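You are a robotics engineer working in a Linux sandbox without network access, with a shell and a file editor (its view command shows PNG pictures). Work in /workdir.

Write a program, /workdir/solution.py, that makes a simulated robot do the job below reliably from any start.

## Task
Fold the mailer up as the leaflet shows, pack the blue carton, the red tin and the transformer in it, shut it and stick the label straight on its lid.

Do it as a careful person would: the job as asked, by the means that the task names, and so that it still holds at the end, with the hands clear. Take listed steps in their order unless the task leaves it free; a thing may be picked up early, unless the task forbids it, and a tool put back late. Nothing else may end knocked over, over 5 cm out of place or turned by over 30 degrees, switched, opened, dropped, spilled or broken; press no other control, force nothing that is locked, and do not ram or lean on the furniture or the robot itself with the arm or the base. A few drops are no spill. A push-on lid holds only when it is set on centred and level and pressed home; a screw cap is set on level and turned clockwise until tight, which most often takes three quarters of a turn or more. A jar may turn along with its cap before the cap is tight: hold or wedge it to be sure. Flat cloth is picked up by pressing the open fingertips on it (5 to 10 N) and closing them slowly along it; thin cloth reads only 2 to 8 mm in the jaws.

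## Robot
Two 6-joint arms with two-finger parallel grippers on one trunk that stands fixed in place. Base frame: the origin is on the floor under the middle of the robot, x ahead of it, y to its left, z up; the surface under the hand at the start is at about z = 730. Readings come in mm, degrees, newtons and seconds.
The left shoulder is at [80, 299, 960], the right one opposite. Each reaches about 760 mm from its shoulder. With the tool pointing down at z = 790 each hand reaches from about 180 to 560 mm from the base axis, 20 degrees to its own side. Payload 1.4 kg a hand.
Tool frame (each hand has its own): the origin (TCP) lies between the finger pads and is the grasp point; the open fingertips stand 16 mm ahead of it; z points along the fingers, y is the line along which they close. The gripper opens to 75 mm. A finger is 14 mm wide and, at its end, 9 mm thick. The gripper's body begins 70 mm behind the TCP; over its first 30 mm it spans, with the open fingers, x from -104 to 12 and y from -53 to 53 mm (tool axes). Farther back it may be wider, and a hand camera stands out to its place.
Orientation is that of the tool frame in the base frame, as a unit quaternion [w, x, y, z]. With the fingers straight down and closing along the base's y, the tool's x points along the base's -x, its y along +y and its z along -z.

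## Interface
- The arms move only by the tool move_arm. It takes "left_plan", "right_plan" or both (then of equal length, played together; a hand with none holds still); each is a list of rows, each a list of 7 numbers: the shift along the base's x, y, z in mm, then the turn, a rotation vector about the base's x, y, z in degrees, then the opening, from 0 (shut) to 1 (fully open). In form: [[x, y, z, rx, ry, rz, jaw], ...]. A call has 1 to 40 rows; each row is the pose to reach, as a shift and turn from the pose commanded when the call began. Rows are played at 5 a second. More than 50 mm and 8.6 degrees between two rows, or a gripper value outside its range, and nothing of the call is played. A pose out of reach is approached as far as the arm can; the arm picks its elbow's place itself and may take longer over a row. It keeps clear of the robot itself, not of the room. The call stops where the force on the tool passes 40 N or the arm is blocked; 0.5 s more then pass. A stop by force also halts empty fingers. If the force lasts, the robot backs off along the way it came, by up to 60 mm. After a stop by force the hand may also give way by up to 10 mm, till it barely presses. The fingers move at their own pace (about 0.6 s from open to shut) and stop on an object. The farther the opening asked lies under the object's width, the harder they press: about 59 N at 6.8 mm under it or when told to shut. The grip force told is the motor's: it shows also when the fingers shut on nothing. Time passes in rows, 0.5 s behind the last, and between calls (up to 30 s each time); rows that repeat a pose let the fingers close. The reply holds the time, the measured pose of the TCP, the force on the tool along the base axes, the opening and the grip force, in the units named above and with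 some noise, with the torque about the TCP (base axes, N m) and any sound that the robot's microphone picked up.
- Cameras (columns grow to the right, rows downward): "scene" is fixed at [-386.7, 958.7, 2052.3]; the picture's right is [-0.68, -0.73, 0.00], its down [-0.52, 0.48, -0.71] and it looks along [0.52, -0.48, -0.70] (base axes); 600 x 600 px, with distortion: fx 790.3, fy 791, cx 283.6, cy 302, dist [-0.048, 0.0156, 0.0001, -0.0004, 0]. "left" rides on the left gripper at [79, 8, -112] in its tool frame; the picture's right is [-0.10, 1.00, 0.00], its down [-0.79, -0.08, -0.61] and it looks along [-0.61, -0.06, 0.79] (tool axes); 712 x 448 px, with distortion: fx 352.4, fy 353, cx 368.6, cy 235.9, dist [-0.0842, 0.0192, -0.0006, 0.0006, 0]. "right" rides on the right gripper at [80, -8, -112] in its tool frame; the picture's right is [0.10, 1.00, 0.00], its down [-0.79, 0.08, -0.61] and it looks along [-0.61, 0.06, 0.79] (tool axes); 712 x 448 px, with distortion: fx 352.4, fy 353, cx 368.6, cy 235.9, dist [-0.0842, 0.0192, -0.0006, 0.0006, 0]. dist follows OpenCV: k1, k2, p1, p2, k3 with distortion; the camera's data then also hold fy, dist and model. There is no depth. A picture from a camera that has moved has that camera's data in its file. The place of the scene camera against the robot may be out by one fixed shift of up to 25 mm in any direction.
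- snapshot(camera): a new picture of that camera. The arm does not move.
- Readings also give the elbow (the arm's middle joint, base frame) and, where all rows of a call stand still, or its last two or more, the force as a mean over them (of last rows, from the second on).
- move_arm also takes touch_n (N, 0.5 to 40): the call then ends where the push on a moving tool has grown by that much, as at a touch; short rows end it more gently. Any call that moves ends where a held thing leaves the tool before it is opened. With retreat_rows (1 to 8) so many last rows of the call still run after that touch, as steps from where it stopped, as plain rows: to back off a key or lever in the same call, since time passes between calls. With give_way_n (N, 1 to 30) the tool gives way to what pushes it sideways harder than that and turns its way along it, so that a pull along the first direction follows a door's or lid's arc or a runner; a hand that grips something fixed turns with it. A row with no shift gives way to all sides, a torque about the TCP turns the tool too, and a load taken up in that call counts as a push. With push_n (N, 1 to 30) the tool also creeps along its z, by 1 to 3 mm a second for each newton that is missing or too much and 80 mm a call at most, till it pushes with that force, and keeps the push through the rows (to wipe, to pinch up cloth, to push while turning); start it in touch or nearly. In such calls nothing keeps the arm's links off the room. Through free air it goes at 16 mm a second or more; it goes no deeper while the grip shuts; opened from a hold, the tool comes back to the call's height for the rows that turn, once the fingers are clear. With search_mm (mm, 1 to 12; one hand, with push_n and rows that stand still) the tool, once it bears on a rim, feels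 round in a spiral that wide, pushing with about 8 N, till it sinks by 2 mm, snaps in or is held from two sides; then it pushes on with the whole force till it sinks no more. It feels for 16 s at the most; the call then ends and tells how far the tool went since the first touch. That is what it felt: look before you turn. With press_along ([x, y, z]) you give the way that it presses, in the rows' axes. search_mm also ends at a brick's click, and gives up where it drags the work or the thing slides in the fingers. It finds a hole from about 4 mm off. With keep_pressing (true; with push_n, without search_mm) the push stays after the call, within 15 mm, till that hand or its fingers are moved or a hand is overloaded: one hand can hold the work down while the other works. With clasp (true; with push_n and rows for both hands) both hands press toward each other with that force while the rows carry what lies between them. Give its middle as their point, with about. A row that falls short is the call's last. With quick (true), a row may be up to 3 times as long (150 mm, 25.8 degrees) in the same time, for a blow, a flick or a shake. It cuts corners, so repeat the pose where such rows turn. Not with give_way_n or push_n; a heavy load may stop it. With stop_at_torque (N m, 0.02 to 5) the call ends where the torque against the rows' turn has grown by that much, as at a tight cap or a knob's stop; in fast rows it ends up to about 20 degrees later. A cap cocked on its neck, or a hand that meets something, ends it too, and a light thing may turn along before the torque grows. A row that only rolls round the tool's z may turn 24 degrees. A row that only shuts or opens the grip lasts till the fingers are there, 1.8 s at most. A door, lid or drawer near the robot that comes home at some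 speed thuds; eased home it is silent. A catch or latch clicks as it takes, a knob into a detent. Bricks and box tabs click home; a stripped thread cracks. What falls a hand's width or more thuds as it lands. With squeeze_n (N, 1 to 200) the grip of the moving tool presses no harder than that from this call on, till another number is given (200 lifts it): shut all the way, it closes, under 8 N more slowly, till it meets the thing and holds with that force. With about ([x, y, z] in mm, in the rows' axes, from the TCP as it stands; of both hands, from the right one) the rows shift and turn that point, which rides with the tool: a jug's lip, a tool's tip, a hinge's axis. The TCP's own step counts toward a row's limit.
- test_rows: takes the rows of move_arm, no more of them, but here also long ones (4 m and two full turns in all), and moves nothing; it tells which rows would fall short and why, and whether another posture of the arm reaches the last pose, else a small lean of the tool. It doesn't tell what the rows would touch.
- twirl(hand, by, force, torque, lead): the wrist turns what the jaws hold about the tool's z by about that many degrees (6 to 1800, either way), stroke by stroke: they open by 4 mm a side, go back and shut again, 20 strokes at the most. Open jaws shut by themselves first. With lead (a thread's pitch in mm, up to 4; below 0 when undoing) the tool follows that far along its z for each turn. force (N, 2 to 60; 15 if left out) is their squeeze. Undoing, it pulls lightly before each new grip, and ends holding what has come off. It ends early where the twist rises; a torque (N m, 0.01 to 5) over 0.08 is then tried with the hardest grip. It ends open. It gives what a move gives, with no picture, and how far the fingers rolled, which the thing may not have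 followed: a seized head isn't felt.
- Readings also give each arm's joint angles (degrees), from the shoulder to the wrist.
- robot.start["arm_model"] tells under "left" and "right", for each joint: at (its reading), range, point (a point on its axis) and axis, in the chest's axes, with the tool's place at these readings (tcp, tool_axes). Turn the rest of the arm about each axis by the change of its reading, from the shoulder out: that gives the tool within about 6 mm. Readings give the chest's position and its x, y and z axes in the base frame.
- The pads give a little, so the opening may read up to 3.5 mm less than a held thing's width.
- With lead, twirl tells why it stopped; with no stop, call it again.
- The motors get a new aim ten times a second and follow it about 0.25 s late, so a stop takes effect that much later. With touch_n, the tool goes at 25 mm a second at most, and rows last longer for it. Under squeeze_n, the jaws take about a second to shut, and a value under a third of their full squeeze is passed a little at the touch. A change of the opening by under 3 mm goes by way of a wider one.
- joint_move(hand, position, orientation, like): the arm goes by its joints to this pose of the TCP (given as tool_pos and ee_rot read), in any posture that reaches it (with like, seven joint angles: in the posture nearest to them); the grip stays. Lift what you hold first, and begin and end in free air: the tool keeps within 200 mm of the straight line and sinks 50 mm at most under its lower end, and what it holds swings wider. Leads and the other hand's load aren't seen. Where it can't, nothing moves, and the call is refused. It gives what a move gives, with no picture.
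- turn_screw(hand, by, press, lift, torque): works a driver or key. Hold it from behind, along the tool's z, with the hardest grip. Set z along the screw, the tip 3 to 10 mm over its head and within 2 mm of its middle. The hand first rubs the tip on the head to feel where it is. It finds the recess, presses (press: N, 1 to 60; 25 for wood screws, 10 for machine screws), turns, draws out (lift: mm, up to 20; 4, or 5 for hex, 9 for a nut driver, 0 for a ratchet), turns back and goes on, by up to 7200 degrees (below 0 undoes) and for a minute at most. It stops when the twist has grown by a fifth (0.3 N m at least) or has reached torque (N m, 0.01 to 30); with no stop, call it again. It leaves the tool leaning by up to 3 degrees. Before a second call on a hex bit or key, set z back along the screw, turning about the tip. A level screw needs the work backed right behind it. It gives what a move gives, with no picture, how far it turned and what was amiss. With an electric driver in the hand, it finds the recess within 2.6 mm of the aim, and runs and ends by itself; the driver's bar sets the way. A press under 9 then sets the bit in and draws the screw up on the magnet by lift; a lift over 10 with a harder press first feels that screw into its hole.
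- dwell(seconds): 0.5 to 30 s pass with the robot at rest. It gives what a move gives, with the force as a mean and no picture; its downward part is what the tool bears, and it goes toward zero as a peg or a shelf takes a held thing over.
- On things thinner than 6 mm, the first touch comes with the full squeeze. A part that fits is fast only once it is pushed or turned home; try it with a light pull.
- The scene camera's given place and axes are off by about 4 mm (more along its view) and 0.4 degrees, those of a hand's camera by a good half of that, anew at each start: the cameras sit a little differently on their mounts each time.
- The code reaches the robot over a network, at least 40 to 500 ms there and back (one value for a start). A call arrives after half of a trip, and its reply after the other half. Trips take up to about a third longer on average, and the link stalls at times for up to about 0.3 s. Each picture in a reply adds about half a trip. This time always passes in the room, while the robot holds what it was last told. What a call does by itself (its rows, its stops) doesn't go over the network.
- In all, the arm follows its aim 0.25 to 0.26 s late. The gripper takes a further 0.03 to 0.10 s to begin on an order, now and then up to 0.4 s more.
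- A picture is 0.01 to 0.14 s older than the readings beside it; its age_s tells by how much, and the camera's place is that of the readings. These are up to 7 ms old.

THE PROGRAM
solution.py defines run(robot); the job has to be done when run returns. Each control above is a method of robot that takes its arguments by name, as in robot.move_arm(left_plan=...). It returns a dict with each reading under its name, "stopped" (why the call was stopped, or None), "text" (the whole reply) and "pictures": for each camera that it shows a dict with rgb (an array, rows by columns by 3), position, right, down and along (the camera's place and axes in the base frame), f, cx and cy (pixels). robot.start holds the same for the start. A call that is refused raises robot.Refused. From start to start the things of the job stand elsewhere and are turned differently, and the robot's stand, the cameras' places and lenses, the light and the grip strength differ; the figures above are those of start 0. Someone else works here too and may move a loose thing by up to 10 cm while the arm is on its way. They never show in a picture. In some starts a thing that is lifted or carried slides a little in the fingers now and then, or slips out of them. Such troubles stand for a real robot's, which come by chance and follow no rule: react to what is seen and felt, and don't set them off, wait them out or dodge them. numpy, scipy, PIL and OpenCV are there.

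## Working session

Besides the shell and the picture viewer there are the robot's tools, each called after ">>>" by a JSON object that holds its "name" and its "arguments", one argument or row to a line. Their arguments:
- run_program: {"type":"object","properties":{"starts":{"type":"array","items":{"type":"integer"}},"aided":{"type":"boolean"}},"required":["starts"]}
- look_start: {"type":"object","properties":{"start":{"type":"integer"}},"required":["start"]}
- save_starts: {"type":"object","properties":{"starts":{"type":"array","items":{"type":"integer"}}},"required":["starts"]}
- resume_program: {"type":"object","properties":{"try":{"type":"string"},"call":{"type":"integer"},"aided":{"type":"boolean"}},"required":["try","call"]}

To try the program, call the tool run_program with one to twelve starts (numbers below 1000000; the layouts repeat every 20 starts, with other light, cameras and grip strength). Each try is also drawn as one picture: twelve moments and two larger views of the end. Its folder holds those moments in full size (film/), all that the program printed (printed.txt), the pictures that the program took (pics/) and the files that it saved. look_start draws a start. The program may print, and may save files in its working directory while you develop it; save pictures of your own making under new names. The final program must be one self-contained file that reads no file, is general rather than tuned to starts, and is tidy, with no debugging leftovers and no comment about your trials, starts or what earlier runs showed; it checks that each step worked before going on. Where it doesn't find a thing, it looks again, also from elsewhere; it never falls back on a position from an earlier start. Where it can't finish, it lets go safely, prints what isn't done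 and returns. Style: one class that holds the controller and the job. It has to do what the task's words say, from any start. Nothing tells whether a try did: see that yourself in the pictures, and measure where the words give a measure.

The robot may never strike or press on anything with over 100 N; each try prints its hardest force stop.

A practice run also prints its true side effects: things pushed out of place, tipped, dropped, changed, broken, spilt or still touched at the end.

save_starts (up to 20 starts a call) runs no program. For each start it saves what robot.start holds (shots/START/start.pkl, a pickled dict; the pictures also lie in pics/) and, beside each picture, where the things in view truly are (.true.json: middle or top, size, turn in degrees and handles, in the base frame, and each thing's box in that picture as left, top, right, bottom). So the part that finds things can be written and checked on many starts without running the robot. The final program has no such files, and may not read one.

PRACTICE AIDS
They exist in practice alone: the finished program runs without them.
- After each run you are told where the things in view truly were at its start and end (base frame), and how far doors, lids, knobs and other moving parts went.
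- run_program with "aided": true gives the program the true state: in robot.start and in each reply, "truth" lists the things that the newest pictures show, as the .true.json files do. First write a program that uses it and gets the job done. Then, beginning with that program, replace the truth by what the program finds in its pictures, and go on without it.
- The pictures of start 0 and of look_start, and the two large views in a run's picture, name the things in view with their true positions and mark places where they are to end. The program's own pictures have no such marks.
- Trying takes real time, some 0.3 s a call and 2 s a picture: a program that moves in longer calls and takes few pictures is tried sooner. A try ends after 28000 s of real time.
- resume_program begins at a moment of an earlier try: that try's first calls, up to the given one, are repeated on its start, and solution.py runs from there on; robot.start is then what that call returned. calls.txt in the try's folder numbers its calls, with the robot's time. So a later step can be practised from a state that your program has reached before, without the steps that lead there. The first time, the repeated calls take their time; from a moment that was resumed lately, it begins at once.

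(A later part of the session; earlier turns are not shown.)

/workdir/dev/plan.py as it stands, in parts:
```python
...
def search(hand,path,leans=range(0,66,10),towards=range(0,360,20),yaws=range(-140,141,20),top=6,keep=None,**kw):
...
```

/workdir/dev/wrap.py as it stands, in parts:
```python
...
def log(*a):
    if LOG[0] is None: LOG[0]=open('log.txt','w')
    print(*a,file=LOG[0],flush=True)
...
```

```bash
cd /workdir; strip() { grep -v "look l\|look r" | sed -E 's/ (blue|red |tran)\([^)]*\)//g' | cut -c1-190; }; for n in 54 55; do echo "=== $n"; cat runs/110_start$n/log.txt | strip | sed -n '/== step 7/,$p' ; done; echo == 59; cat runs/110_start59/log.txt | strip | tail -12; echo == 56;  cat runs/110_start56/log.txt | strip | grep -B3 -A4 "stopped"; cat /tmp/t2.out | sed 's/stow:[12][0-9]=-\?[0-9]*motor//g' | awk 'NF>3{print} END{print NR}'
```

```text
=== 54
== step 7 the lid's wings call 341 clock 730 real 965
#342 fold_wings:22 l e(-1,-3,-2) F(1,1,0) w45.2 r e(2,-1,-1) F(2,0,1) w45.0
#343 fold_wings:23 M(392,99,742) y3 t0 lid=4.8 wL=0.4 wR=-0.4 l e(-0,-3,-2) F(-1,-1,1) w1.6 r e(2,-1,-1) F(-0,-0,3) w1.8
#344 fold_wings:30 M(393,100,743) y3 t0 wL=84.3 wR=82.3 l e(1,-1,1) F(1,0,2) w1.6 r e(1,-0,0) F(-1,-2,-1) w1.8
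#345 fold_wings:31 M(394,99,742) y2 t0 wL=44.5 wR=43.3 l e(-2,-0,-0) F(3,-1,0) w22.7 r e(-2,-1,1) F(3,2,-1) w22.9
#346 fold_wings:32 lid=-0.6 wL=54.7 wR=50.6 l e(4,-0,0) F(2,2,1) w41.8 r e(1,0,-1) F(-4,-2,0) w41.8
#347 fold_wings:33 M(401,93,743) y-2 t0 lid=4.5 wL=96.7 wR=124 l e(-4,3,-2) F(3,4,0) w41.7 r e(4,-5,-3) F(-4,-4,1) w41.8
#348 fold_wings:34 M(399,82,742) y0 t0 lid=5.6 flap=-3.6 wL=120 wR=166 l e(-5,-6,-2) F(-2,12,5) w17.2 r e(-0,5,-3) F(-5,-12,5) w16.7
#349 fold_wings:36 wR=167
#350 fold_wings:37 M(396,83,742) y2 t0 lid=1.2 flap=1.3 wL=68.3 wR=95.3 l e(-0,0,1) F(-3,-1,-1) w69.5 r e(-0,1,1) F(3,0,-0) w69.7
#351 locate:3 l e(-0,1,0) F(3,0,0) w74.8 r e(0,0,1) F(3,0,0) w74.9
  located [391.4  81.8   1.4] err [ 0.2  0.9 -0.8] n 379 lid -0 flap 0
  located [391.4  81.8   1.4] err [ 0.2  0.9 -0.8] n 378 lid -0 flap 0
  support 0.68 against {'left wing': 45}
  support 0.81 against {'right wing': 45}
== step 8 the tuck flap call 358 clock 765 real 1013
#359 bend_flap:14 r e(2,-1,-1) F(-2,-1,-0) w50.0
#360 bend_flap:15 M(397,84,742) y2 t0 lid=-0.9 flap=4.5 r e(2,-0,0) F(-5,-2,-0) w1.9
#361 bend_flap:19 M(400,84,742) y2 t0 lid=0.1 flap=75.7 r e(2,-1,4) F(-1,-1,2) w2.0
#362 bend_flap:20 lid=2.3 flap=72.2 r e(1,0,4) F(-1,-1,5) w60.4
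#363 bend_flap:21 lid=1.1 flap=110 r e(-2,0,-2) F(-1,-0,2) w60.4
#364 bend_flap:26 flap=113
#365 bend_flap:28 flap=64.7 r e(-0,1,0) F(-1,1,-3) w60.2
#366 locate:3 l e(-0,0,-1) F(-2,-0,-0) w74.8 r e(1,-1,-0) F(-2,-0,-1) w75.0
  located [395.7  80.6   2.7] err [ 0.5 -1.3  0.4] n 319 lid 2
  located [395.7  80.6   2.7] err [ 0.5 -1.2  0.5] n 326 lid 1
== step 9 shutting the lid call 373 clock 794 real 1050
#374 tuck_flap:12 r e(2,-1,-2) F(-4,-2,0) w56.0
#375 tuck_flap:13 r e(1,-1,1) F(4,1,-1) w56.0
#376 tuck_flap:13 r e(1,-0,1) F(1,1,-1) w56.0
#377 lean_lid:2 B=87 lid=13 flap=90 r e(-1,1,1) F(4,1,3) w56.2
#378 lean_lid:4 M(400,84,743) y2 t0 B=91.3 lid=27.4 flap=109 iR=88.4 r e(-16,-3,-10) F(5,0,5) w56.5
#379 tuck_flap:18 M(400,85,743) y2 t0 lid=28.6 wL=61.5 tL=95.7 l e(-18,5,-6) F(3,2,3) w0.0
#380 tuck_flap:19 wL=60 l e(-27,7,-11) F(6,3,11) w0.0
#381 tuck_flap:20 M(399,85,743) y3 t0 flap=64.7 wL=58.2 r e(-11,4,-4) F(0,-0,0) w67.5
#382 tuck_flap:22 M(399,84,744) y3 t2 wL=56.2 l e(-35,9,-16) F(6,3,14) w0.0 r e(-14,3,-8) F(1,0,2) w67.6
#383 tuck_flap:22 M(393,83,746) y2 t3 wL=54 tR=90.8 l e(-39,12,-18) F(7,1,14) w0.0 r e(-16,4,-10) F(2,-0,2) w67.8
#384 tuck_flap:25 M(393,83,745) y2 t2 wL=51.5 l e(-42,12,-19) F(7,3,16) w0.0 r e(-16,-1,-12) F(2,-2,0) w67.8
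#385 tuck_flap:26 M(362,82,742) y6 t0 lid=27.7 iL=84.1 r e(-1,-2,1) F(2,2,-2) w67.5
   ! #386 stopped in row 5 (left hand): the force on the tool passed its limit at 50 N (the readings are from after the stop)
   ! #387 stopped in row 3 (left hand): the force on the tool passed its limit at 46 N (the readings are from after the stop)
#387 press_lid:2 M(362,82,743) y6 t0 lid=29.1 flap=72.1 wL=49.7 l e(0,0,0) F(2,4,11) w0.0
FAILED Failed('stopped in row 3 (left hand): the force on the tool passed its limit at 46 N (the readings are from after the stop); the commanded pose is now the measured one') play:370 < mo
real 1101 s
=== 55
== step 7 the lid's wings call 411 clock 754 real 1017
#412 fold_wings:22 l e(0,-1,-0) F(-1,-0,1) w44.8 r e(-2,-0,-2) F(-0,-1,1) w44.8
#413 fold_wings:23 M(365,66,742) y2 t0 lid=5 wR=0.2 l e(2,-1,0) F(-2,-0,0) w1.8 r e(2,0,-0) F(-2,0,-1) w1.8
#414 fold_wings:30 M(366,67,743) y2 t1 wL=82.4 wR=82.9 l e(3,-1,3) F(-2,2,-2) w1.8 r e(2,-1,2) F(-0,-2,0) w1.8
#415 fold_wings:31 M(367,67,742) y2 t0 wL=43.1 wR=43.4 l e(-3,-1,-1) F(-0,0,-3) w22.8 r e(-3,-2,-1) F(1,2,-1) w23.0
#416 fold_wings:32 M(367,67,743) y2 t1 wL=58.4 wR=50.6 l e(4,0,1) F(2,2,1) w41.9 r e(3,0,-0) F(-2,-3,2) w42.0
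#417 fold_wings:33 M(372,60,743) y-2 t0 lid=3.6 wL=95.7 wR=122 l e(-2,1,-2) F(1,4,3) w42.0 r e(3,-3,-2) F(1,-1,1) w42.0
#418 fold_wings:34 M(371,51,742) y-2 t0 lid=5.2 flap=-2.4 wL=118 wR=165 l e(-4,-7,-3) F(-2,13,8) w17.2 r e(-2,5,-2) F(-3,-12,5) w16.6
#419 fold_wings:36 wR=167
#420 fold_wings:37 M(370,54,742) y0 t0 lid=1.4 flap=1.3 wL=66.1 wR=94.6 l e(-1,-1,-1) F(-3,-0,1) w69.7 r e(2,2,2) F(2,-1,-1) w69.8
#421 locate:3 l e(1,-2,-1) F(3,0,1) w74.8 r e(2,-0,0) F(3,0,-0) w74.4
  located [364.6  55.1  -0.3] err [ 0.5  1.2 -0.7] n 387 lid 1 flap 0
  located [364.6  55.1  -0.3] err [ 0.5  1.1 -0.7] n 390 lid 1 flap 0
  support 0.47 against {'left wing': 45}
  support 0.73 against {'right wing': 45}
== step 8 the tuck flap call 428 clock 785 real 1070
#429 bend_flap:14 r e(1,2,-5) F(0,0,2) w49.5
#430 bend_flap:15 M(370,53,742) y0 t0 lid=-0.2 flap=4.7 r e(1,2,-4) F(0,0,2) w1.5
#431 bend_flap:19 M(377,56,742) y0 t0 flap=77.5 r e(1,-1,3) F(-1,-1,2) w1.2
#432 bend_flap:20 lid=4.6 flap=71.6 r e(-1,1,5) F(-0,0,5) w60.0
#433 bend_flap:21 lid=2.8 flap=94.5 r e(-6,1,-9) F(-1,-1,6) w60.4
#434 bend_flap:25 lid=4 flap=106 r e(-3,1,-4) F(-0,0,3) w60.7
#435 bend_flap:26 flap=110
#436 bend_flap:28 lid=1.3 flap=62.5 r e(-3,-1,-1) F(2,2,0) w60.2
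#437 locate:3 l e(2,-0,1) F(-2,0,-1) w74.8 r e(1,-1,-0) F(2,0,1) w75.1
  located [371.   56.6  -0. ] err [-0.1  0.6 -0.5] n 378 lid 1
  located [371.   56.6  -0. ] err [-0.1  0.6 -0.5] n 377 lid 1
== step 9 shutting the lid call 444 clock 812 real 1108
#445 tuck_flap:12 r e(1,-1,-2) F(-1,-1,-0) w55.9
#446 tuck_flap:13 r e(1,-1,1) F(4,0,0) w55.9
#447 tuck_flap:13 r e(0,-1,1) F(-1,-1,-2) w55.9
#448 tuck_flap:13 r e(0,-1,1) F(0,0,-1) w55.9
#449 lean_lid:2 B=86.9 lid=13.4 flap=88.4 r e(3,0,2) F(3,-0,2) w56.2
#450 lean_lid:4 M(377,56,743) y0 t0 B=91.3 lid=26.8 flap=107 tR=85.6 iR=93.7 r e(-16,-3,-11) F(5,1,5) w56.4
#451 tuck_flap:18 M(377,56,742) y0 t0 lid=28.2 wL=63.9 tL=95.5 l e(-19,2,-6) F(2,3,7) w0.0
#452 tuck_flap:19 M(376,56,743) y0 t0 wL=61.5 l e(-28,5,-10) F(5,4,9) w0.0
#453 tuck_flap:20 flap=62.6 wL=59.9 r e(-10,3,-2) F(1,-1,0) w67.9
#454 tuck_flap:22 M(373,56,744) y0 t1 wL=58.4 l e(-35,9,-13) F(6,4,13) w0.0 r e(-12,3,-7) F(1,-0,2) w68.0
#455 tuck_flap:22 M(370,54,745) y-1 t3 wL=56.9 l e(-38,12,-17) F(6,2,14) w0.0 r e(-15,4,-9) F(3,-1,1) w68.0
#456 tuck_flap:25 M(369,54,745) y-1 t3 wL=54.8 l e(-42,12,-18) F(9,0,16) w0.0 r e(-13,-1,-12) F(3,-0,4) w68.2
#457 tuck_flap:26 M(344,55,742) y4 t0 iL=84.2 r e(0,-0,-1) F(1,1,-1) w67.9
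   ! #458 stopped in row 5 (left hand): the force on the tool passed its limit at 46 N (the readings are from after the stop)
   ! #459 stopped in row 3 (left hand): the force on the tool passed its limit at 51 N (the readings are from after the stop)
#459 press_lid:2 M(344,54,743) y4 t0 flap=71.7 wL=52.4 l e(0,0,0) F(1,6,17) w0.0
FAILED Failed('stopped in row 3 (left hand): the force on the tool passed its limit at 51 N (the readings are from after the stop); the commanded pose is now the measured one') play:370 < mo
real 1154 s
== 59
#415 lay_label:9 labe(389,156,839 y-85 t46) r e(1,0,1) F(2,5,-0) w0.1
#416 lay_label:9 r e(0,-0,1) F(-0,-0,-1) w0.1
#417 lay_label:9 r e(-0,-0,1) F(0,5,0) w0.1
#418 lay_label:11 labe(381,155,812 y-84 t1) r e(-0,-1,-1) F(0,0,1) w0.1
#419 hold_down:8 labe(381,155,811 y-84 t3) l e(0,-1,-1) F(1,-0,7) w0.2
#420 lay_label:13 M(376,176,742) y6 t0 labe(379,155,809 y-84 t1) r e(0,-1,2) F(0,-2,-0) w14.5
   ! #421 right SHORT: row 8 (row 8: the arm would meet the other arm; short by 6.0 mm and 0.0 degrees)
   ! #422 right SHORT: row 1 (row 1: the arm would meet the other arm; short by 14.0 mm and 1.0 degrees)
   ! #423 right SHORT: row 1 (row 1: the arm would meet the other arm; short by 17.0 mm and 1.0 degrees)
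#423 lay_label:14 labe(377,155,800 y-84 t1) r e(0,0,0) F(0,2,-1) w14.5
FAILED Failed('a pose was out of reach') play:370 < move:307 < move:1770 < go:279 < lay_label:1636 < stick_label:1666
real 1220 s
== 56
#130 raise_front:17 M(356,49,742) y-4 t0 F=77.4 eFL=-1.1 eFR=-1.1 r e(1,1,2) F(2,1,-2) w16.9
#131 raise_front:19 M(347,52,743) y-1 t0 F=87.5 B=38.9 r e(-2,0,-1) F(2,2,-0) w2.1
== step 2 the back wall call 132 clock 217 real 318
   ! #134 stopped in row 3 (left hand): the force on the tool passed its limit at 40 N (the readings are from after the stop)
#135 raise_back:2 l e(-2,-3,-2) F(0,6,8) w55.2
#136 raise_back:4 M(346,52,742) y-1 t0 B=81.3 l e(-0,-0,2) F(3,2,-0) w1.9
#137 raise_back:7 M(345,52,743) y-1 t0 F=83.6 eBL=0.9 r e(1,-1,-1) F(-2,0,-2) w0.2
#138 raise_back:9 M(343,51,744) y-2 t2 B=120 eBL=1.9 l e(1,1,-2) F(2,1,2) w1.9
1/3 t100 cpu13  pick:25=7body pick:32=7body pick:37=7body
2/3 t97 cpu13  stow:20=7fin- stow:21=7fin+
6/4 t96 cpu9  stow:20=6body stow:21=6body
7/4 t117 cpu14  stow:20=6body stow:21=6body
9/3 t89 cpu6  stow:20=7body stow:21=7body
9/5 t90 cpu6  stow:20=7body stow:21=7body
10/5 t95 cpu11  stow:20=6body stow:21=6body
11/4 t91 cpu10  stow:20=8body stow:21=8body
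12/5 t95 cpu8  stow:18=7body   
15/4 t92 cpu7  stow:20=7body stow:21=7body
15/5 t94 cpu8  stow:20=6body stow:21=6body
16/4 t92 cpu8  pick:18=8body pick:37=8body
80
```

```bash
cd /workdir; cat > dev/w1.py <<'EOF'
import re,glob,sys
for f in sorted(glob.glob('/workdir/runs/1[01][0-9]_*/log.txt')):
    if int(f.split('/')[3][:3])<int(sys.argv[1]): continue
    L=open(f).read(); 
    if '== step 7' not in L or 'prebent' in L: continue
    pre,L=L.split('== step 7'); L=L.split('== step 8')[0]; st={'wL':0,'wR':0,'lid':0}; out=[]
    m=re.findall(r'M\((\d+),(\d+),\d+\) y(\S+)',pre)[-1]; M=list(map(float,m)); loc=re.findall(r'located .* err (\[.*?\])',pre)[-1]
    rows=[l for l in L.split('\n') if 'fold_wings' in l and ' e(' in l]
    for l in rows:
        for k in st:
            v=re.search(r' %s=(\S+)'%k,l)
            if v: st[k]=float(v[1])
        v=re.search(r'M\((\d+),(\d+),\d+\) y(\S+)',l); d=[float(a)-b for a,b in zip(v.groups(),M)] if v else (d if out else [0,0,0])
        out.append('%.0f/%.0f(%.0f,%.0f,%.0f)'%(st['wL'],st['wR'],*d))
    print(f.split('/')[3].replace('_start','_'),re.sub(r'\s+',' ',loc),*out[3:])
EOF
python3 dev/w1.py 104
```

```text
104_20 [-0.8 -2. -0.1] 44/45(3,2,1) 53/45(3,2,1) 127/102(0,3,3) 159/155(1,6,2) 92/88(1,5,2)
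104_21 [ 0. -0.5 -0.4] 44/43(0,0,-1) 50/46(0,0,-1) 117/115(0,0,-1) 156/159(-1,0,0) 89/92(0,0,0)
104_23 [ 1.1 -1.9 0.1] 44/44(2,1,0) 55/50(2,1,0) 124/109(0,2,2) 161/154(2,9,1) 92/88(3,8,1)
104_26 [-0.2 -0.4 -0.2] 44/43(4,1,-1) 58/54(4,0,-1) 113/114(4,1,-1) 159/160(2,1,0) 89/92(3,1,0)
104_28 [ 0.6 -0.7 -0.3] 43/44(5,0,0) 55/50(5,0,0) 118/111(4,1,1) 158/160(3,1,0) 90/91(3,1,0)
104_29 [-0.1 -1.1 0.7] 44/43(1,3,1) 52/43(1,3,1) 127/109(-1,4,2) 161/153(2,9,2) 92/87(5,8,1)
104_32 [ 0.4 -2.1 -0.2] 43/44(0,0,1) 46/44(0,0,1) 127/110(0,0,1) 158/159(0,1,1) 89/89(0,1,1)
104_33 [ 0. -2.1 -0. ] 43/44(3,2,0) 56/44(3,2,0) 124/105(1,3,1) 158/156(1,4,1) 90/88(1,4,1)
104_35 [-0. 0. -0.6] 44/44(4,1,0) 51/47(4,1,0) 122/108(2,2,1) 162/151(5,13,0) 93/86(5,11,-1)
104_36 [ 0.7 -0.7 0.1] 44/44(1,1,1) 49/47(1,1,1) 125/112(-1,1,2) 158/161(0,3,0) 90/90(-1,4,-1)
104_39 [-0. -1.6 0.6] 43/44(0,-1,2) 48/44(0,-1,2) 128/110(-1,-1,3) 161/158(-1,1,2) 91/91(-1,1,2)
106_20 [-0.8 -2.8 -0.1] 44/44(3,0,1) 52/44(3,0,1) 126/106(1,1,2) 158/154(2,2,2) 90/88(2,2,2)
106_21 [ 0.1 -0.1 -0.1] 44/43(2,2,-2) 52/47(2,2,-2) 117/119(2,2,-2) 159/160(0,1,-1) 89/90(-1,1,-1)
106_23 [-0.5 -1. 0.1] 44/44(2,1,0) 52/46(2,1,0) 124/109(0,2,2) 158/159(-1,3,1) 90/90(0,3,1)
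106_25 [-0.2 -1.7 0.1] 44/44(0,1,0) 48/44(0,1,0) 125/107(-1,1,1) 158/157(0,2,1) 89/88(0,2,1)
106_28 [ 0.2 -0. 0.3] 43/44(4,0,1) 53/52(4,0,1) 115/112(3,1,1) 156/163(2,1,0) 89/91(2,1,0)
106_29 [ 0.1 -0.7 0.5] 44/43(2,2,-1) 53/45(2,2,-1) 120/112(1,3,0) 158/158(1,3,0) 90/90(2,3,0)
106_33 [-0.3 -1.5 0.3] 43/44(1,0,1) 51/46(1,0,1) 125/109(-1,1,2) 158/157(-1,2,2) 90/89(-1,2,2)
106_35 [-0.4 -1.3 0.6] 44/44(0,0,1) 50/46(0,0,1) 124/110(-2,1,2) 158/158(-2,2,1) 90/90(-1,2,1)
106_37 [-0.6 -1.4 0.8] 45/43(4,1,-1) 51/43(4,1,-1) 120/109(4,2,0) 156/156(4,1,0) 90/89(4,1,0)
106_39 [ 0.1 -1.8 0.6] 44/44(3,2,0) 56/44(3,2,0) 121/112(2,2,1) 158/158(2,2,1) 90/89(3,2,1)
107_20 [-0.4 -2.6 -0.2] 44/44(2,0,1) 50/44(2,0,1) 124/108(0,1,2) 159/156(2,4,3) 91/89(2,4,3)
107_21 [ 0.2 -0.4 0.5] 44/43(1,0,1) 48/46(1,0,1) 123/113(0,1,2) 157/159(0,1,2) 89/90(1,1,2)
107_23 [ 1.1 -1.8 0.2] 44/44(3,1,1) 54/47(3,1,1) 121/107(2,1,2) 161/162(1,3,1) 91/91(0,4,-1)
107_24 [-0.4 -1.8 0.3] 43/44(1,2,1) 49/44(1,2,1) 124/105(0,2,2) 159/154(1,4,2) 90/88(2,4,2)
107_26 [ 0.2 -1.4 0.2] 44/43(1,0,1) 51/48(1,0,1) 123/112(-1,1,2) 159/159(-1,2,1) 90/90(-1,2,1)
107_27 [ 0.2 -1. -0.2] 44/43(2,1,0) 54/50(2,1,0) 119/113(1,1,0) 156/159(1,2,0) 89/90(1,2,0)
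107_29 [-0.1 -0.2 0.7] 44/43(2,0,0) 50/46(2,0,0) 120/116(0,1,1) 159/159(2,2,1) 91/90(2,3,1)
107_33 [-0.3 -1.6 0.7] 43/44(1,1,1) 53/46(1,1,1) 125/107(-1,2,2) 159/154(1,5,3) 91/87(2,4,3)
107_36 [ 0.5 -1.4 0.4] 44/43(0,0,0) 49/48(0,0,0) 120/114(-1,0,1) 157/158(-2,1,0) 90/91(-2,2,0)
107_37 [-0.8 -0.2 0.4] 44/44(3,3,-1) 50/46(3,3,-1) 118/109(3,3,-1) 157/156(3,2,0) 89/88(3,3,0)
107_39 [ 0.4 -2.7 -0.1] 43/45(2,2,1) 50/45(2,2,1) 122/104(1,1,1) 160/153(3,4,2) 91/87(3,4,2)
110_52 [ 0.1 -1.9 -0.3] 43/44(2,2,0) 51/44(2,2,0) 126/107(0,3,1) 159/158(0,3,1) 90/90(0,3,1)
110_53 [ 0.3 -1.1 0.6] 43/44(2,1,1) 51/45(2,1,1) 123/109(0,2,2) 160/159(2,6,2) 91/88(2,6,2)
110_54 [ 0.7 -0.6 0.1] 44/43(6,0,-1) 55/51(6,0,-1) 97/124(13,-6,-5) 120/166(11,-17,-3) 68/95(8,-16,-1)
110_55 [-0.1 -0.3 0.3] 43/43(6,0,1) 58/51(6,0,1) 96/122(11,-7,-3) 118/165(10,-16,-3) 66/95(9,-13,-1)
110_56 [ 0.3 -1.7 0.6] 43/44(0,2,0) 52/44(0,2,0) 126/112(-1,3,1) 161/159(-1,4,1) 92/91(-1,4,1)
110_57 [-0.7 -1.4 0.2] 44/44(5,1,1) 53/44(5,1,1) 123/107(3,2,2) 158/156(5,4,2) 89/88(5,4,2)
110_58 [-0.4 -0. -0.7] 44/43(0,1,0) 50/46(0,1,0) 123/114(-2,2,1) 157/159(-2,3,0) 89/90(-1,3,0)
110_59 [ 0.6 -1.1 1.2] 44/44(0,1,1) 51/44(0,1,1) 124/104(-1,2,2) 159/154(0,5,3) 91/88(0,5,3)
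110_60 [-0.1 -1.9 0.1] 44/44(2,2,1) 53/44(2,2,1) 126/108(0,2,2) 160/158(3,6,2) 91/89(3,6,2)
110_61 [-0.1 -0.1 0.3] 44/44(1,1,0) 52/46(1,1,0) 126/111(-1,2,2) 159/158(-1,4,1) 91/90(-1,4,1)
110_62 [-0.6 -0.8 0.9] 44/44(2,1,1) 51/47(2,1,1) 125/110(1,2,2) 158/157(0,3,1) 90/89(1,3,1)
110_68 [ 0.6 -0.3 0.2] 44/44(3,1,0) 51/50(3,1,0) 119/114(2,1,0) 158/160(1,1,0) 90/91(1,1,0)
```

```bash
cd /workdir; wc -l src/*.py; cat src/a_head.py
```

```text
   86 src/a_head.py
  404 src/b_core.py
  404 src/c_vision.py
  532 src/d_fold.py
  280 src/e_pack.py
 1706 total
"""Folds a roll-end mailer, packs three goods in it, shuts it and sticks the label on its lid.

Lengths are in mm, angles in degrees, forces in N. The mailer's frame has its origin under the middle
of the floor panel, x toward the lid and y to the left. A fold angle is 0 where the card lies flat.
"""
import re
from collections import namedtuple
from functools import partial
from itertools import product

import cv2
import numpy as np
from scipy.optimize import least_squares
from scipy.spatial.transform import Rotation

Waypoint = namedtuple("Waypoint", "pos rot jaw push", defaults=[np.zeros(3)])
Panel = namedtuple("Panel", "parent pivot axis outline")
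Part = namedtuple("Part", "colour layer corners")
Good = namedtuple("Good", "parts half_size slot pitches offset")
Grasp = namedtuple("Grasp", "turn pitch width jaw height")

HANDS = ("left", "right")
SIDE = {"left": 1, "right": -1}
OTHER = {"left": "right", "right": "left"}
JOINTS = [0, 1, 3, 4, 5, 6]
STIFFNESS = np.array([290, 300, 320, 16, 15.5, 9])
DOWN = np.diag([-1.0, 1.0, -1.0])
WIDE = 75.0
TIP = 16.0
FINGERTIPS = np.array([[5.3, -39.5, 15.2], [5.3, 39.5, 15.2]])
# Spheres (x, y, z, radius) in the tool's frame: one finger, counted from its pad, and the rest of the hand.
FINGER = np.array([(x, r, z, r) for z, back, r in ((12, 7, 4), (3, 15, 4.5), (-7, 25, 6), (-22, 40, 8), (-38, 55, 9.5), (-54, 100, 12))
                   for x in np.linspace(r - back, 7 - r, int((7 + back) / r / 2) + 1)])
HAND = np.array([*product((-84, -46, -8), (-33, 0, 33), [-86], [25]), *product((-98, -46, 6), (-47, 47), (-76, -94), [6]),
                 (-44, 0, -125, 34), (-44, 0, -166, 34), (25, 0, -104, 12), (55, 0, -113, 12), (88, 0, -127, 21)])
WRIST = np.array([-44, 0, -166])

BOARD_Z = 741.0
CARD = 2.6
NEAREST = 340.0
EAR = [(62, 90), (115.5, 90), (113.5, 120), (99.5, 146), (66, 146), (62, 142)]
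WING = [(119, 82), (226.2, 82), (208.1, 131.8), (168, 131.8), (151.3, 122.6), (137.3, 112.6), (128.2, 103.9), (122, 94)]
PANELS = {
    "floor": Panel(None, None, None, [(-59, -93), (59, -93), (59, 93), (-59, 93)]),
    "front": Panel("floor", (-59, 0), (0, 1, 0), [(-117.5, -90), (-59, -90), (-59, 90), (-117.5, 90)]),
    "back": Panel("floor", (59, 0), (0, -1, 0), [(59, -90), (117.5, -90), (117.5, 90), (59, 90)]),
    "lid": Panel("back", (117.5, 0), (0, -1, 0), [(117.5, -82), (232, -82), (232, 82), (117.5, 82)]),
    "flap": Panel("lid", (232, 0), (0, -1, 0), [
        (232, -78), (265, -78), (274, -75), (281, -69), (284, -60), (284, 60), (281, 69), (274, 75), (265, 78), (232, 78)]),
    **{f"{hand} {name}": Panel(parent.format(hand), (0, side * outline[0][1]), (side, 0, 0), np.multiply(outline, [1, side]))
       for hand, side in SIDE.items() for name, parent, outline in (
           ("front ear", "front", np.multiply(EAR, [-1, 1])),
           ("back ear", "back", EAR),
           ("wing", "lid", WING),
           ("outer", "floor", [(-60.5, 93), (60.5, 93), (60.5, 151.5), (-60.5, 151.5)]),
           ("top", "{} outer", [(-56.7, 151.5), (56.7, 151.5), (56.4, 158.5), (-56.4, 158.5)]),
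           ("inner", "{} top", [(-56.4, 158.5), (56.4, 158.5), (53.7, 215.6), (-53.7, 215.6)]))}}

# For each ear: the jaws' opening at first, and the tool's pitch, lean and yaw at -8, 40, 90 and 150 degrees of its sweep.
EAR_SWEEP = {
    "right back ear": (70, ((15, -61, 69), (-18, -58, 51), (-27, -47, 87), (-26, -49, 90))),
    "right front ear": (34, ((-16, -48, 86), (-18, -52, 90), (-3, -52, 80), (5, -52, 76))),
    "left back ear": (50, ((12, 21, 84), (15, 27, 86), (-10, 32, 82), (-30, 35, 70))),
    "left front ear": (34, ((-17, 32, 76), (-20, 33, 82), (-10, 35, 86), (1, 36, 87)))}

# Boxes with a margin around the flat mailer: the board, the table, the label feeder and the leaning leaflet.
FURNITURE = [((-500, -400, -50), (290, 400, -3)), ((-500, -400, -50), (600, 400, -12)), ((140, -341, 0), (272, -209, 80)),
             *(((295 + 0.7 * z, -335, -11), (560, 150, z + 20)) for z in range(0, 241, 30))]
# The bench on the left and what stands on it, with y counted from its edge.
BENCH = [((-500, -2, 83), (330, 500, 128)), ((-500, 21, -50), (330, 500, 90)), ((-400, 54, 0), (310, 500, 150)),
         ((-400, 99, 0), (310, 500, 450))]
SHELF = (-500, -900, 780), (178, 900, 885)

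# Each good: its looks, half its size, its place in the mailer, the tool's pitches there, and how far behind its middle it is held.
GOODS = {
    "blue carton": Good([Part("blue", 0, list(product((-28, 28), (-28, 28), (-11, 11)))),
                         Part("grey", 1, list(product((-27, 27), (-27, 11), [11])))], (28, 28, 11), (24, 33), (36, 45), 8),
    "red tin": Good([Part("red", 0, [(25 * np.cos(a), 25 * np.sin(a), z) for a in np.arange(0, 6.28, 0.26) for z in (4, 10)])],
                    (25, 25, 10), (28, -35), (41, 47), 0),
    "transformer": Good([Part("yellow", 0, list(product((-13, 13), (8, 16.5), (-8, 8)))),
                         Part("yellow", 0, list(product((-13, 13), (-16.5, -8), (-8, 8)))),
                         Part("grey", 0, list(product((-22, 22), (-8, 8), (-11, 11))))], (22, 17, 11), (-20, -28), (17, 21), 0)}
GRIP = np.array([0, 0, 13.0])
LABEL = [Part("white", 0, list(product((-45, 45), (-35, 35), [0])))]
LABEL_AT = (2, -18)
```

```bash
cd /workdir; cat src/b_core.py
```

```text
class Packer:
    """The controller of both arms and the job."""

    class Failed(Exception):
        """A step of the job could not be done."""

    def __init__(self, robot):
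        self.robot = robot
        self.state = robot.start
        self.chest = np.array(robot.start["chest position"], float)
        self.model = {h: self.read_model(robot.start["arm_model"][h]) for h in HANDS}
        self.error = {h: np.zeros(21) for h in HANDS}
        self.command = {h: self.read_pose(h) for h in HANDS}
        self.jaw = dict.fromkeys(HANDS, WIDE)
        self.goal = dict.fromkeys(HANDS)
        self.drifted = False
        self.clicked = False
        self.balance = {h: self.white_balance(robot.start["pictures"][h]["rgb"]) for h in HANDS} | {"scene": np.ones(3)}
        self.goods = {}
        self.marks = self.outline_marks()
        self.box = np.zeros(3)
        self.home = np.zeros(3)
        self.bench = 374.0
        self.folds = dict.fromkeys(PANELS, 0.0)

    # ---- geometry

    @staticmethod
    def sin(angle):
        return np.sin(np.radians(angle))

    @staticmethod
    def cos(angle):
        return np.cos(np.radians(angle))

    @staticmethod
    def unit(v):
        v = np.asarray(v, float)
        return v / (np.linalg.norm(v, axis=-1, keepdims=True) + 1e-12)

    @staticmethod
    def about(axis, radians):
        x, y, z = axis
        k = np.array([[0, -z, y], [z, 0, -x], [-y, x, 0]])
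        return np.eye(3) + np.sin(radians) * k + (1 - np.cos(radians)) * k @ k

    def turn(self, x=0.0, y=0.0, z=0.0):
        return self.about(self.unit([x, y, z]), np.radians(np.linalg.norm([x, y, z])))

    @staticmethod
    def turn_between(a, b):
        """The rotation vector that takes orientation a to b."""
        return Rotation.from_matrix(b @ a.T).as_rotvec(degrees=True)

    def tilt(self, pitch, lean, yaw):
        """The tool pointing down, turned by yaw, then its rear end leant toward +y and pitched toward +x."""
        return self.turn(y=pitch) @ self.turn(x=-lean) @ self.turn(z=yaw) @ DOWN

    def blend(self, start, end, share):
        return self.turn(*(np.clip(share, 0, 1) * self.turn_between(start, end))) @ start

    # ---- the mailer's shape

    def frames(self, folds):
        """Each panel's turn and shift in the mailer's frame."""
        frames = {"floor": (np.eye(3), np.zeros(3))}
        for name, panel in PANELS.items():
            if panel.parent:
                rot, shift = frames[panel.parent]
                fold = self.about(panel.axis, np.radians(folds.get(name, 0)))
                pivot = np.array([*panel.pivot, CARD / 2])
                frames[name] = rot @ fold, rot @ (pivot - fold @ pivot) + shift
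        return frames

    def on(self, panel, folds, point, lying="floor"):
        """Where a point of the flat blank is at these folds, with one panel lying on the board."""
        frames = self.frames(folds)
        (rot, shift), (base, origin) = frames[panel], frames[lying]
        return (rot @ point + shift - origin) @ base

    def normal(self, panel, folds):
        """The direction in which a panel folds on."""
        return self.frames(folds)[panel][0][:, 2]

    def placed(self, points, box=None):
        """Points of the mailer's frame in the room."""
        x, y, yaw = self.box if box is None else box
        return np.asarray(points, float) @ self.turn(z=yaw).T + [x, y, BOARD_Z]

    def local(self, points):
        """Points of the room in the mailer's frame."""
        return (points - self.placed([0, 0, 0])) @ self.turn(z=self.box[2])

    # ---- the arms' kinematics

    def read_model(self, model):
        return dict(
            at=np.radians(model["at"])[JOINTS], range=np.radians(model["range"])[JOINTS],
            point=np.array(model["point"])[JOINTS] + self.chest,
            axis=self.unit(np.array(model["axis"])[JOINTS]), tcp=np.array(model["tcp"]) + self.chest,
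            axes=Rotation.from_matrix(np.array(model["tool_axes"]).T).as_matrix())

    def read_pose(self, hand):
        w, x, y, z = self.state[hand + "_ee_rot"]
        return np.array(self.state[hand + "_tool_pos"], float), Rotation.from_quat([x, y, z, w]).as_matrix()

    def chain(self, hand, q):
        """The tool's pose and each joint's point and axis at these angles."""
        model = self.model[hand]
        rot, shift, points, axes = np.eye(3), np.zeros(3), [], []
        for point, axis, angle in zip(model["point"], model["axis"], q - model["at"]):
            point, axis = rot @ point + shift, rot @ axis
            step = self.about(axis, angle)
            rot, shift = step @ rot, step @ (shift - point) + point
            points.append(point)
            axes.append(axis)
        return rot @ model["tcp"] + shift, rot @ model["axes"], np.array(points), np.array(axes)

    def limits(self, hand, margin):
        return self.model[hand]["range"] + np.radians([margin, -margin])

    def solve(self, hand, pos, rot, q, offset=0.0, margin=0.0):
        """Joint angles for a pose, searched from q, and what is left of the error."""
        limits = self.limits(hand, margin)
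        for _ in range(60):
            p, r, points, axes = self.chain(hand, q + offset)
            miss = np.r_[pos - p, np.radians(self.turn_between(r, rot)) * 200]
            if np.linalg.norm(miss) < 0.03:
                break
            jac = np.vstack([np.cross(axes, p - points).T, 200 * axes.T])
            free = ~(((q <= limits[:, 0]) & (jac.T @ miss < 0)) | ((q >= limits[:, 1]) & (jac.T @ miss > 0)))
            jac = jac * free
            step = np.linalg.solve(jac.T @ jac + 25 * np.eye(6), jac.T @ miss)
            q = np.clip(q + step * 0.3 / max(0.3, np.abs(step).max()), limits[:, 0], limits[:, 1])
        return q, np.linalg.norm(miss)

    def joints(self, hand):
        q = np.radians(self.state[hand + "_joint angles"])[JOINTS]
        return self.solve(hand, *self.read_pose(hand), q)[0]

    def true_pose(self, hand, q, error=None):
        """Where the tool really is at these joint readings.

        The error holds the joints' offsets, the shift and lean of the arm's base, the shift and turn
        of the camera on its mount, and the shift of the fingertips."""
        error = self.error[hand] if error is None else error
        pos, rot = self.chain(hand, q + np.radians(error[:6]))[:2]
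        base, lean = self.model[hand]["point"][0], self.turn(*error[9:12])
        return lean @ (pos + rot @ error[18:21] - base) + base + error[6:9], lean @ rot

    def true_joints(self, hand, pos, rot, q):
        """The joint readings at which the tool really has this pose, and the miss."""
        error = self.error[hand]
        base, lean = self.model[hand]["point"][0], self.turn(*error[9:12])
        pos = lean.T @ (pos - rot @ error[18:21] - base - error[6:9]) + base
        return self.solve(hand, pos, lean.T @ rot, q, np.radians(error[:6]), margin=1.5)

    def pose(self, hand):
        return self.true_pose(hand, self.joints(hand))

    def aim(self, hand):
        """The true pose that the hand is now commanded to."""
        return self.true_pose(hand, self.solve(hand, *self.command[hand], self.joints(hand))[0])

    def fingertip(self, hand, on_tool=(0, 0, TIP)):
        """Where a point of the tool is, in the mailer's frame."""
        pos, rot = self.pose(hand)
        return self.local(pos + rot @ on_tool)

    def posture(self, hand, pos, rot):
        """The joint readings for a pose and how far they stay from their ends; below zero where it is out of reach."""
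        q, miss = self.true_joints(hand, pos, rot, self.model[hand]["at"])
        limits = self.model[hand]["range"]
        return q, np.degrees(np.r_[q - limits[:, 0], limits[:, 1] - q, q[2] - np.radians(21)]).min() if miss < 0.5 else -5 - miss

    def width(self, hand):
        return self.state[hand + "_width"]

    # ---- motion

    def at(self, point, rot, jaw=0.0, on_tool=(0, 0, TIP), push=(0, 0, 0)):
        """The waypoint that puts a point of the tool at a point of the mailer's frame, pushing as told."""
        yaw = self.turn(z=self.box[2])
        return Waypoint(self.placed(point) - yaw @ rot @ on_tool, yaw @ rot, jaw, yaw @ push)

    @staticmethod
    def moved(waypoint, shift=(0, 0, 0), back=0.0):
        """The waypoint shifted in the room and drawn back along the fingers."""
        return waypoint._replace(pos=waypoint.pos + shift - back * waypoint.rot[:, 2])

    def go(self, hand, path, **options):
        self.move({hand: path}, **options)

    def both(self, path_of, **options):
        self.move({hand: path_of(hand) for hand in HANDS}, **options)

    def move(self, paths, step=35.0, hold=0, **options):
        """Takes one hand or both through lists of waypoints, and then holds still for some rows."""
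        last = {h: self.goal[h] or Waypoint(*self.aim(h), self.jaw[h]) for h in paths}
        joints = {h: self.joints(h) for h in paths}
        rows = []
        for k in range(max(map(len, paths.values()))):
            goal = {h: Waypoint(*path[min(k, len(path) - 1)]) for h, path in paths.items()}
            swings = {h: self.swing(h, last[h], goal[h], joints[h]) for h in paths}
            count = int(np.ceil(max(max(
                np.linalg.norm(goal[h].pos - last[h].pos) / step, swings[h][0] / 7,
                np.linalg.norm(goal[h].push - last[h].push) / 4, 0.5) for h in paths)))
            for share in np.arange(1, count + 1) / count:
                row = {}
                for h in paths:
                    pos = last[h].pos + share * (goal[h].pos - last[h].pos)
                    push = last[h].push + share * (goal[h].push - last[h].push)
                    joints[h], miss = self.true_joints(h, pos, swings[h][1](share), joints[h])
                    if miss > 40:
                        raise self.Failed(f"the {h} hand cannot reach {np.round(pos)}")
                    row[h] = Waypoint(*self.chain(h, self.braced(h, joints[h], push))[:2], goal[h].jaw)
                rows.append(row)
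            last = goal
        self.goal.update(last)
        self.play(rows + rows[-1:] * hold, **options)

    def swing(self, hand, start, goal, q):
        """How far the tool turns between two waypoints, and its orientation on the way.

        A wide turn follows the joints, so that the wrist takes the way round that it can."""
        turn = np.linalg.norm(self.turn_between(start.rot, goal.rot))
        if turn < 60:
            return turn, lambda share: self.blend(start.rot, goal.rot, share)
        end = self.posture(hand, goal.pos, goal.rot)[0]

        def between(share):
            return self.true_pose(hand, q + share * (end - q))[1] if share < 1 else goal.rot

        return 10 * max(np.linalg.norm(self.turn_between(between(k / 10), between((k + 1) / 10)))
                        for k in range(10)), between

    def braced(self, hand, q, push):
        """The joint command under which the soft joints stay at q while the fingertips push."""
        pos, rot, points, axes = self.chain(hand, q)
        q = q + np.cross(axes, pos + TIP * rot[:, 2] - points) @ push / 1000 / STIFFNESS
        return np.clip(q, *self.limits(hand, 1.0).T)

    def spaced(self, rows):
        """The rows, with more between them where a step would be longer than the robot takes."""
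        last, spaced = {h: Waypoint(*self.command[h], 0) for h in HANDS}, []
        for row in rows:
            count = int(max(max(np.linalg.norm(w.pos - last[h].pos) / 48,
                                np.linalg.norm(self.turn_between(last[h].rot, w.rot)) / 8.4) for h, w in row.items())) + 1
            spaced += [{h: Waypoint(last[h].pos + share * (w.pos - last[h].pos), self.blend(last[h].rot, w.rot, share), w.jaw)
                        for h, w in row.items()} for share in np.arange(1, count + 1) / count]
            last.update(row)
        return spaced

    def play(self, rows, **options):
        """Plays rows of commanded poses, and goes on where card leaving the jaws, a slight shortfall or one jolt cuts a call."""
        cuts = 0
        while rows:
            rows = self.spaced(rows)
            part = rows[:40]
            self.state = self.robot.move_arm(**options, **{
                h + "_plan": [[float(v) for v in (*(row[h].pos - self.command[h][0]),
                                                  *self.turn_between(self.command[h][1], row[h].rot), row[h].jaw / WIDE)]
                              for row in part] for h in part[0]})
            text, stopped = self.state["text"], self.state["stopped"]
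            self.clicked |= "click" in text
            short = re.search(r"short by ([\d.]+) mm", text)
            if not stopped and not short:
                for h, last in part[-1].items():
                    self.command[h], self.jaw[h] = last[:2], last.jaw
                rows = rows[40:]
                continue
            named = re.search(r"row (\d+)", text)
            cut = min(int(named[1]), len(part)) - 1 if named else len(part) - 1
            for h, last in part[cut].items():
                self.command[h], self.jaw[h] = last[:2], last.jaw
            reset = [h for h in HANDS if stopped or f"{h} hand out of reach" in text]
            rows = [{**{h: Waypoint(*self.command[h], self.jaw[h]) for h in reset}, **row} for row in rows[cut:]]
            self.command.update({h: self.read_pose(h) for h in reset})
            harmless = "left the tool" in stopped if stopped else float(short[1]) < 15
            self.drifted, cuts = True, cuts + (1 if harmless else 5)
            if cuts > 8 or not (harmless or stopped):
                self.goal = dict.fromkeys(HANDS)
                raise self.Failed(stopped or "a pose was out of reach")
            rows = rows[1:] if short else rows

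    def wait(self, seconds):
        self.state = self.robot.dwell(seconds=seconds)
        self.clicked |= "click" in self.state["text"]

    def resync(self):
        """After a stop, tells the robot anew which poses its free hands are commanded to."""
        for hand in HANDS * self.drifted:
            pos, rot = self.command[hand]
            try:
                self.state = self.robot.joint_move(
                    hand=hand, position=pos.tolist(), orientation=np.roll(Rotation.from_matrix(rot).as_quat(), 1).tolist(),
                    like=self.state[hand + "_joint angles"])
            except self.robot.Refused:
                return
        self.drifted = False

    def settle(self, hand, goal, tolerance=0.6, tries=3):
        """Goes to a waypoint in free air, takes out what the soft joints leave of the way, and tells how much."""
        self.go(hand, [goal], hold=1)
        for _ in range(tries):
            now, aim = self.pose(hand), self.aim(hand)
            if np.linalg.norm(goal.pos - now[0]) < tolerance:
                break
            self.go(hand, [(aim[0] + 0.8 * (goal.pos - now[0]), aim[1], goal.jaw)], hold=1)
        return self.aim(hand)[0] - goal.pos

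    def here(self, hand, jaw=None):
        return Waypoint(*self.pose(hand), self.jaw[hand] if jaw is None else jaw)

    def parked(self, hand):
        return Waypoint(np.array([270.0, SIDE[hand] * 330 + 30, 1000.0]), DOWN, self.jaw[hand])

    def via(self, hand, rot, jaw=0.0):
        """The way to a new orientation: a wide turn is made upright and well beside the mailer."""
        def upright(r):
            return self.about(self.unit(np.cross(r[:, 2], [0, 0, -1])), np.arccos(np.clip(-r[2, 2], -1, 1))) @ r

        now, then = upright(self.aim(hand)[1]), upright(rot)
        if np.linalg.norm(self.turn_between(now, then)) < 50:
            return []
        beside = self.placed([0, SIDE[hand] * 245, 165])
        return [Waypoint(beside, now, jaw), Waypoint(beside, then, jaw)]

    def reach(self, hand, path, **options):
        self.go(hand, self.via(hand, path[0].rot, path[0].jaw) + path, **options)

    # ---- keeping clear

    def obstacles(self, but=None, margin=5.0):
        """The furniture, the mailer's panels and the goods as boxes: orientations, middles and half sizes.

        The lid gets a margin, since a push so high up tips the mailer over."""
        boxes = [(self.turn(z=self.home[2]), self.placed(np.add(low, high) / 2, self.home), np.subtract(high, low) / 2)
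                 for low, high in FURNITURE]
        edge = [self.home[0], self.home[1] + self.bench, BOARD_Z]
        boxes += [(np.eye(3), np.mean(ends, 0), np.ptp(ends, 0) / 2) for ends in (SHELF, *np.add(BENCH, edge))]
        for name, (rot, shift) in self.frames(self.folds).items():
            low, high = np.min(PANELS[name].outline, 0), np.max(PANELS[name].outline, 0)
            half = np.r_[(high - low) / 2, 0 if name == "floor" else CARD] + margin * ("lid" in (name, PANELS[name].parent))
            boxes.append((self.turn(z=self.box[2]) @ rot, self.placed(rot @ [*(low + high) / 2, CARD / 2] + shift), half))
        boxes += [(self.attitude(pose), pose[:3], GOODS[name].half_size) for name, pose in self.goods.items() if name != but]
        return [np.array(column) for column in zip(*boxes)]

    @staticmethod
    def gap(spheres, boxes):
        rots, middles, halves = boxes
        out = np.abs(np.einsum("sbi,bij->sbj", spheres[:, None, :3] - middles, rots)) - halves
        return np.min(np.linalg.norm(np.maximum(out, 0), axis=2) + np.minimum(out.max(2), 0) - spheres[:, 3:])

    def room(self, hand, waypoint, boxes, load=0.0):
        """The least of the hand's distance to the boxes and of what its joints have left."""
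        pos, rot, jaw = waypoint[:3]
        own = np.vstack([*((FINGER + [0, jaw / 2, 0, 0]) * [1, side, 1, 1] for side in (1, -1)), HAND, [*GRIP, load]])
        room = self.gap(np.c_[own[:, :3] @ rot.T + pos, own[:, 3]], boxes)
        if room < -8:
            return room
        q, slack = self.posture(hand, pos, rot)
        tcp, axes, points, _ = self.chain(hand, q + np.radians(self.error[hand][:6]))
        motor = pos + rot @ WRIST + np.outer([1.2, 2], points[4] - tcp - axes @ WRIST)
        return min(room, self.gap(np.c_[motor, [36, 36]], boxes), slack + 1)

    @staticmethod
    def best(choices, room_of, enough=4.0):
        """The first choice with enough room, or else the roomiest."""
        tried = []
        for choice in choices:
            tried.append((room_of(choice), choice))
            if tried[-1][0] >= enough:
                break
        return max(tried, key=lambda pair: pair[0])

    def travel(self, hand, goal, holding=None, **options):
        """Goes to a waypoint by the clearest of a few ways: straight, round the mailer's side, or over the top."""
        start, boxes = Waypoint(*self.aim(hand), goal.jaw), self.obstacles(holding, margin=12)

        def aside(waypoint):
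            x, y, z = self.local(waypoint.pos)
            return waypoint._replace(pos=self.placed([x, SIDE[hand] * max(SIDE[hand] * y, 250), max(z, 120)]))

        def above(waypoint, z):
            return self.moved(waypoint, [0, 0, max(0, BOARD_Z + z - waypoint.pos[2])])

        def room_of(way):
            rooms = []
            for a, b in zip([start] + way, way + [goal]):
                turn, between = self.swing(hand, a, b, self.posture(hand, a.pos, a.rot)[0])
                count = int(max(np.linalg.norm(b.pos - a.pos) / 15, turn / 6)) + 1
                rooms += [self.room(hand, (a.pos + k / count * (b.pos - a.pos), between(k / count), goal.jaw), boxes, 34)
                          for k in range(1, count + 1)]
            return -np.linalg.norm(np.minimum(np.subtract(rooms[:-1], 4), 0), ord=4)

        middle = Waypoint((start.pos + goal.pos) / 2, self.blend(start.rot, goal.rot, 0.5), goal.jaw)
        ways = [[], [aside(middle)], [aside(start)], [aside(goal)], [aside(start), aside(goal)],
                [aside(start)._replace(rot=goal.rot), aside(goal)], [aside(start), aside(goal)._replace(rot=start.rot)],
                *([above(start, z), above(goal, z)] for z in (170, 220, 280))]
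        way = self.best(ways, room_of, enough=-2)[1]
        self.go(hand, [corner for corner in way for _ in range(3)] + [goal], **options)
```

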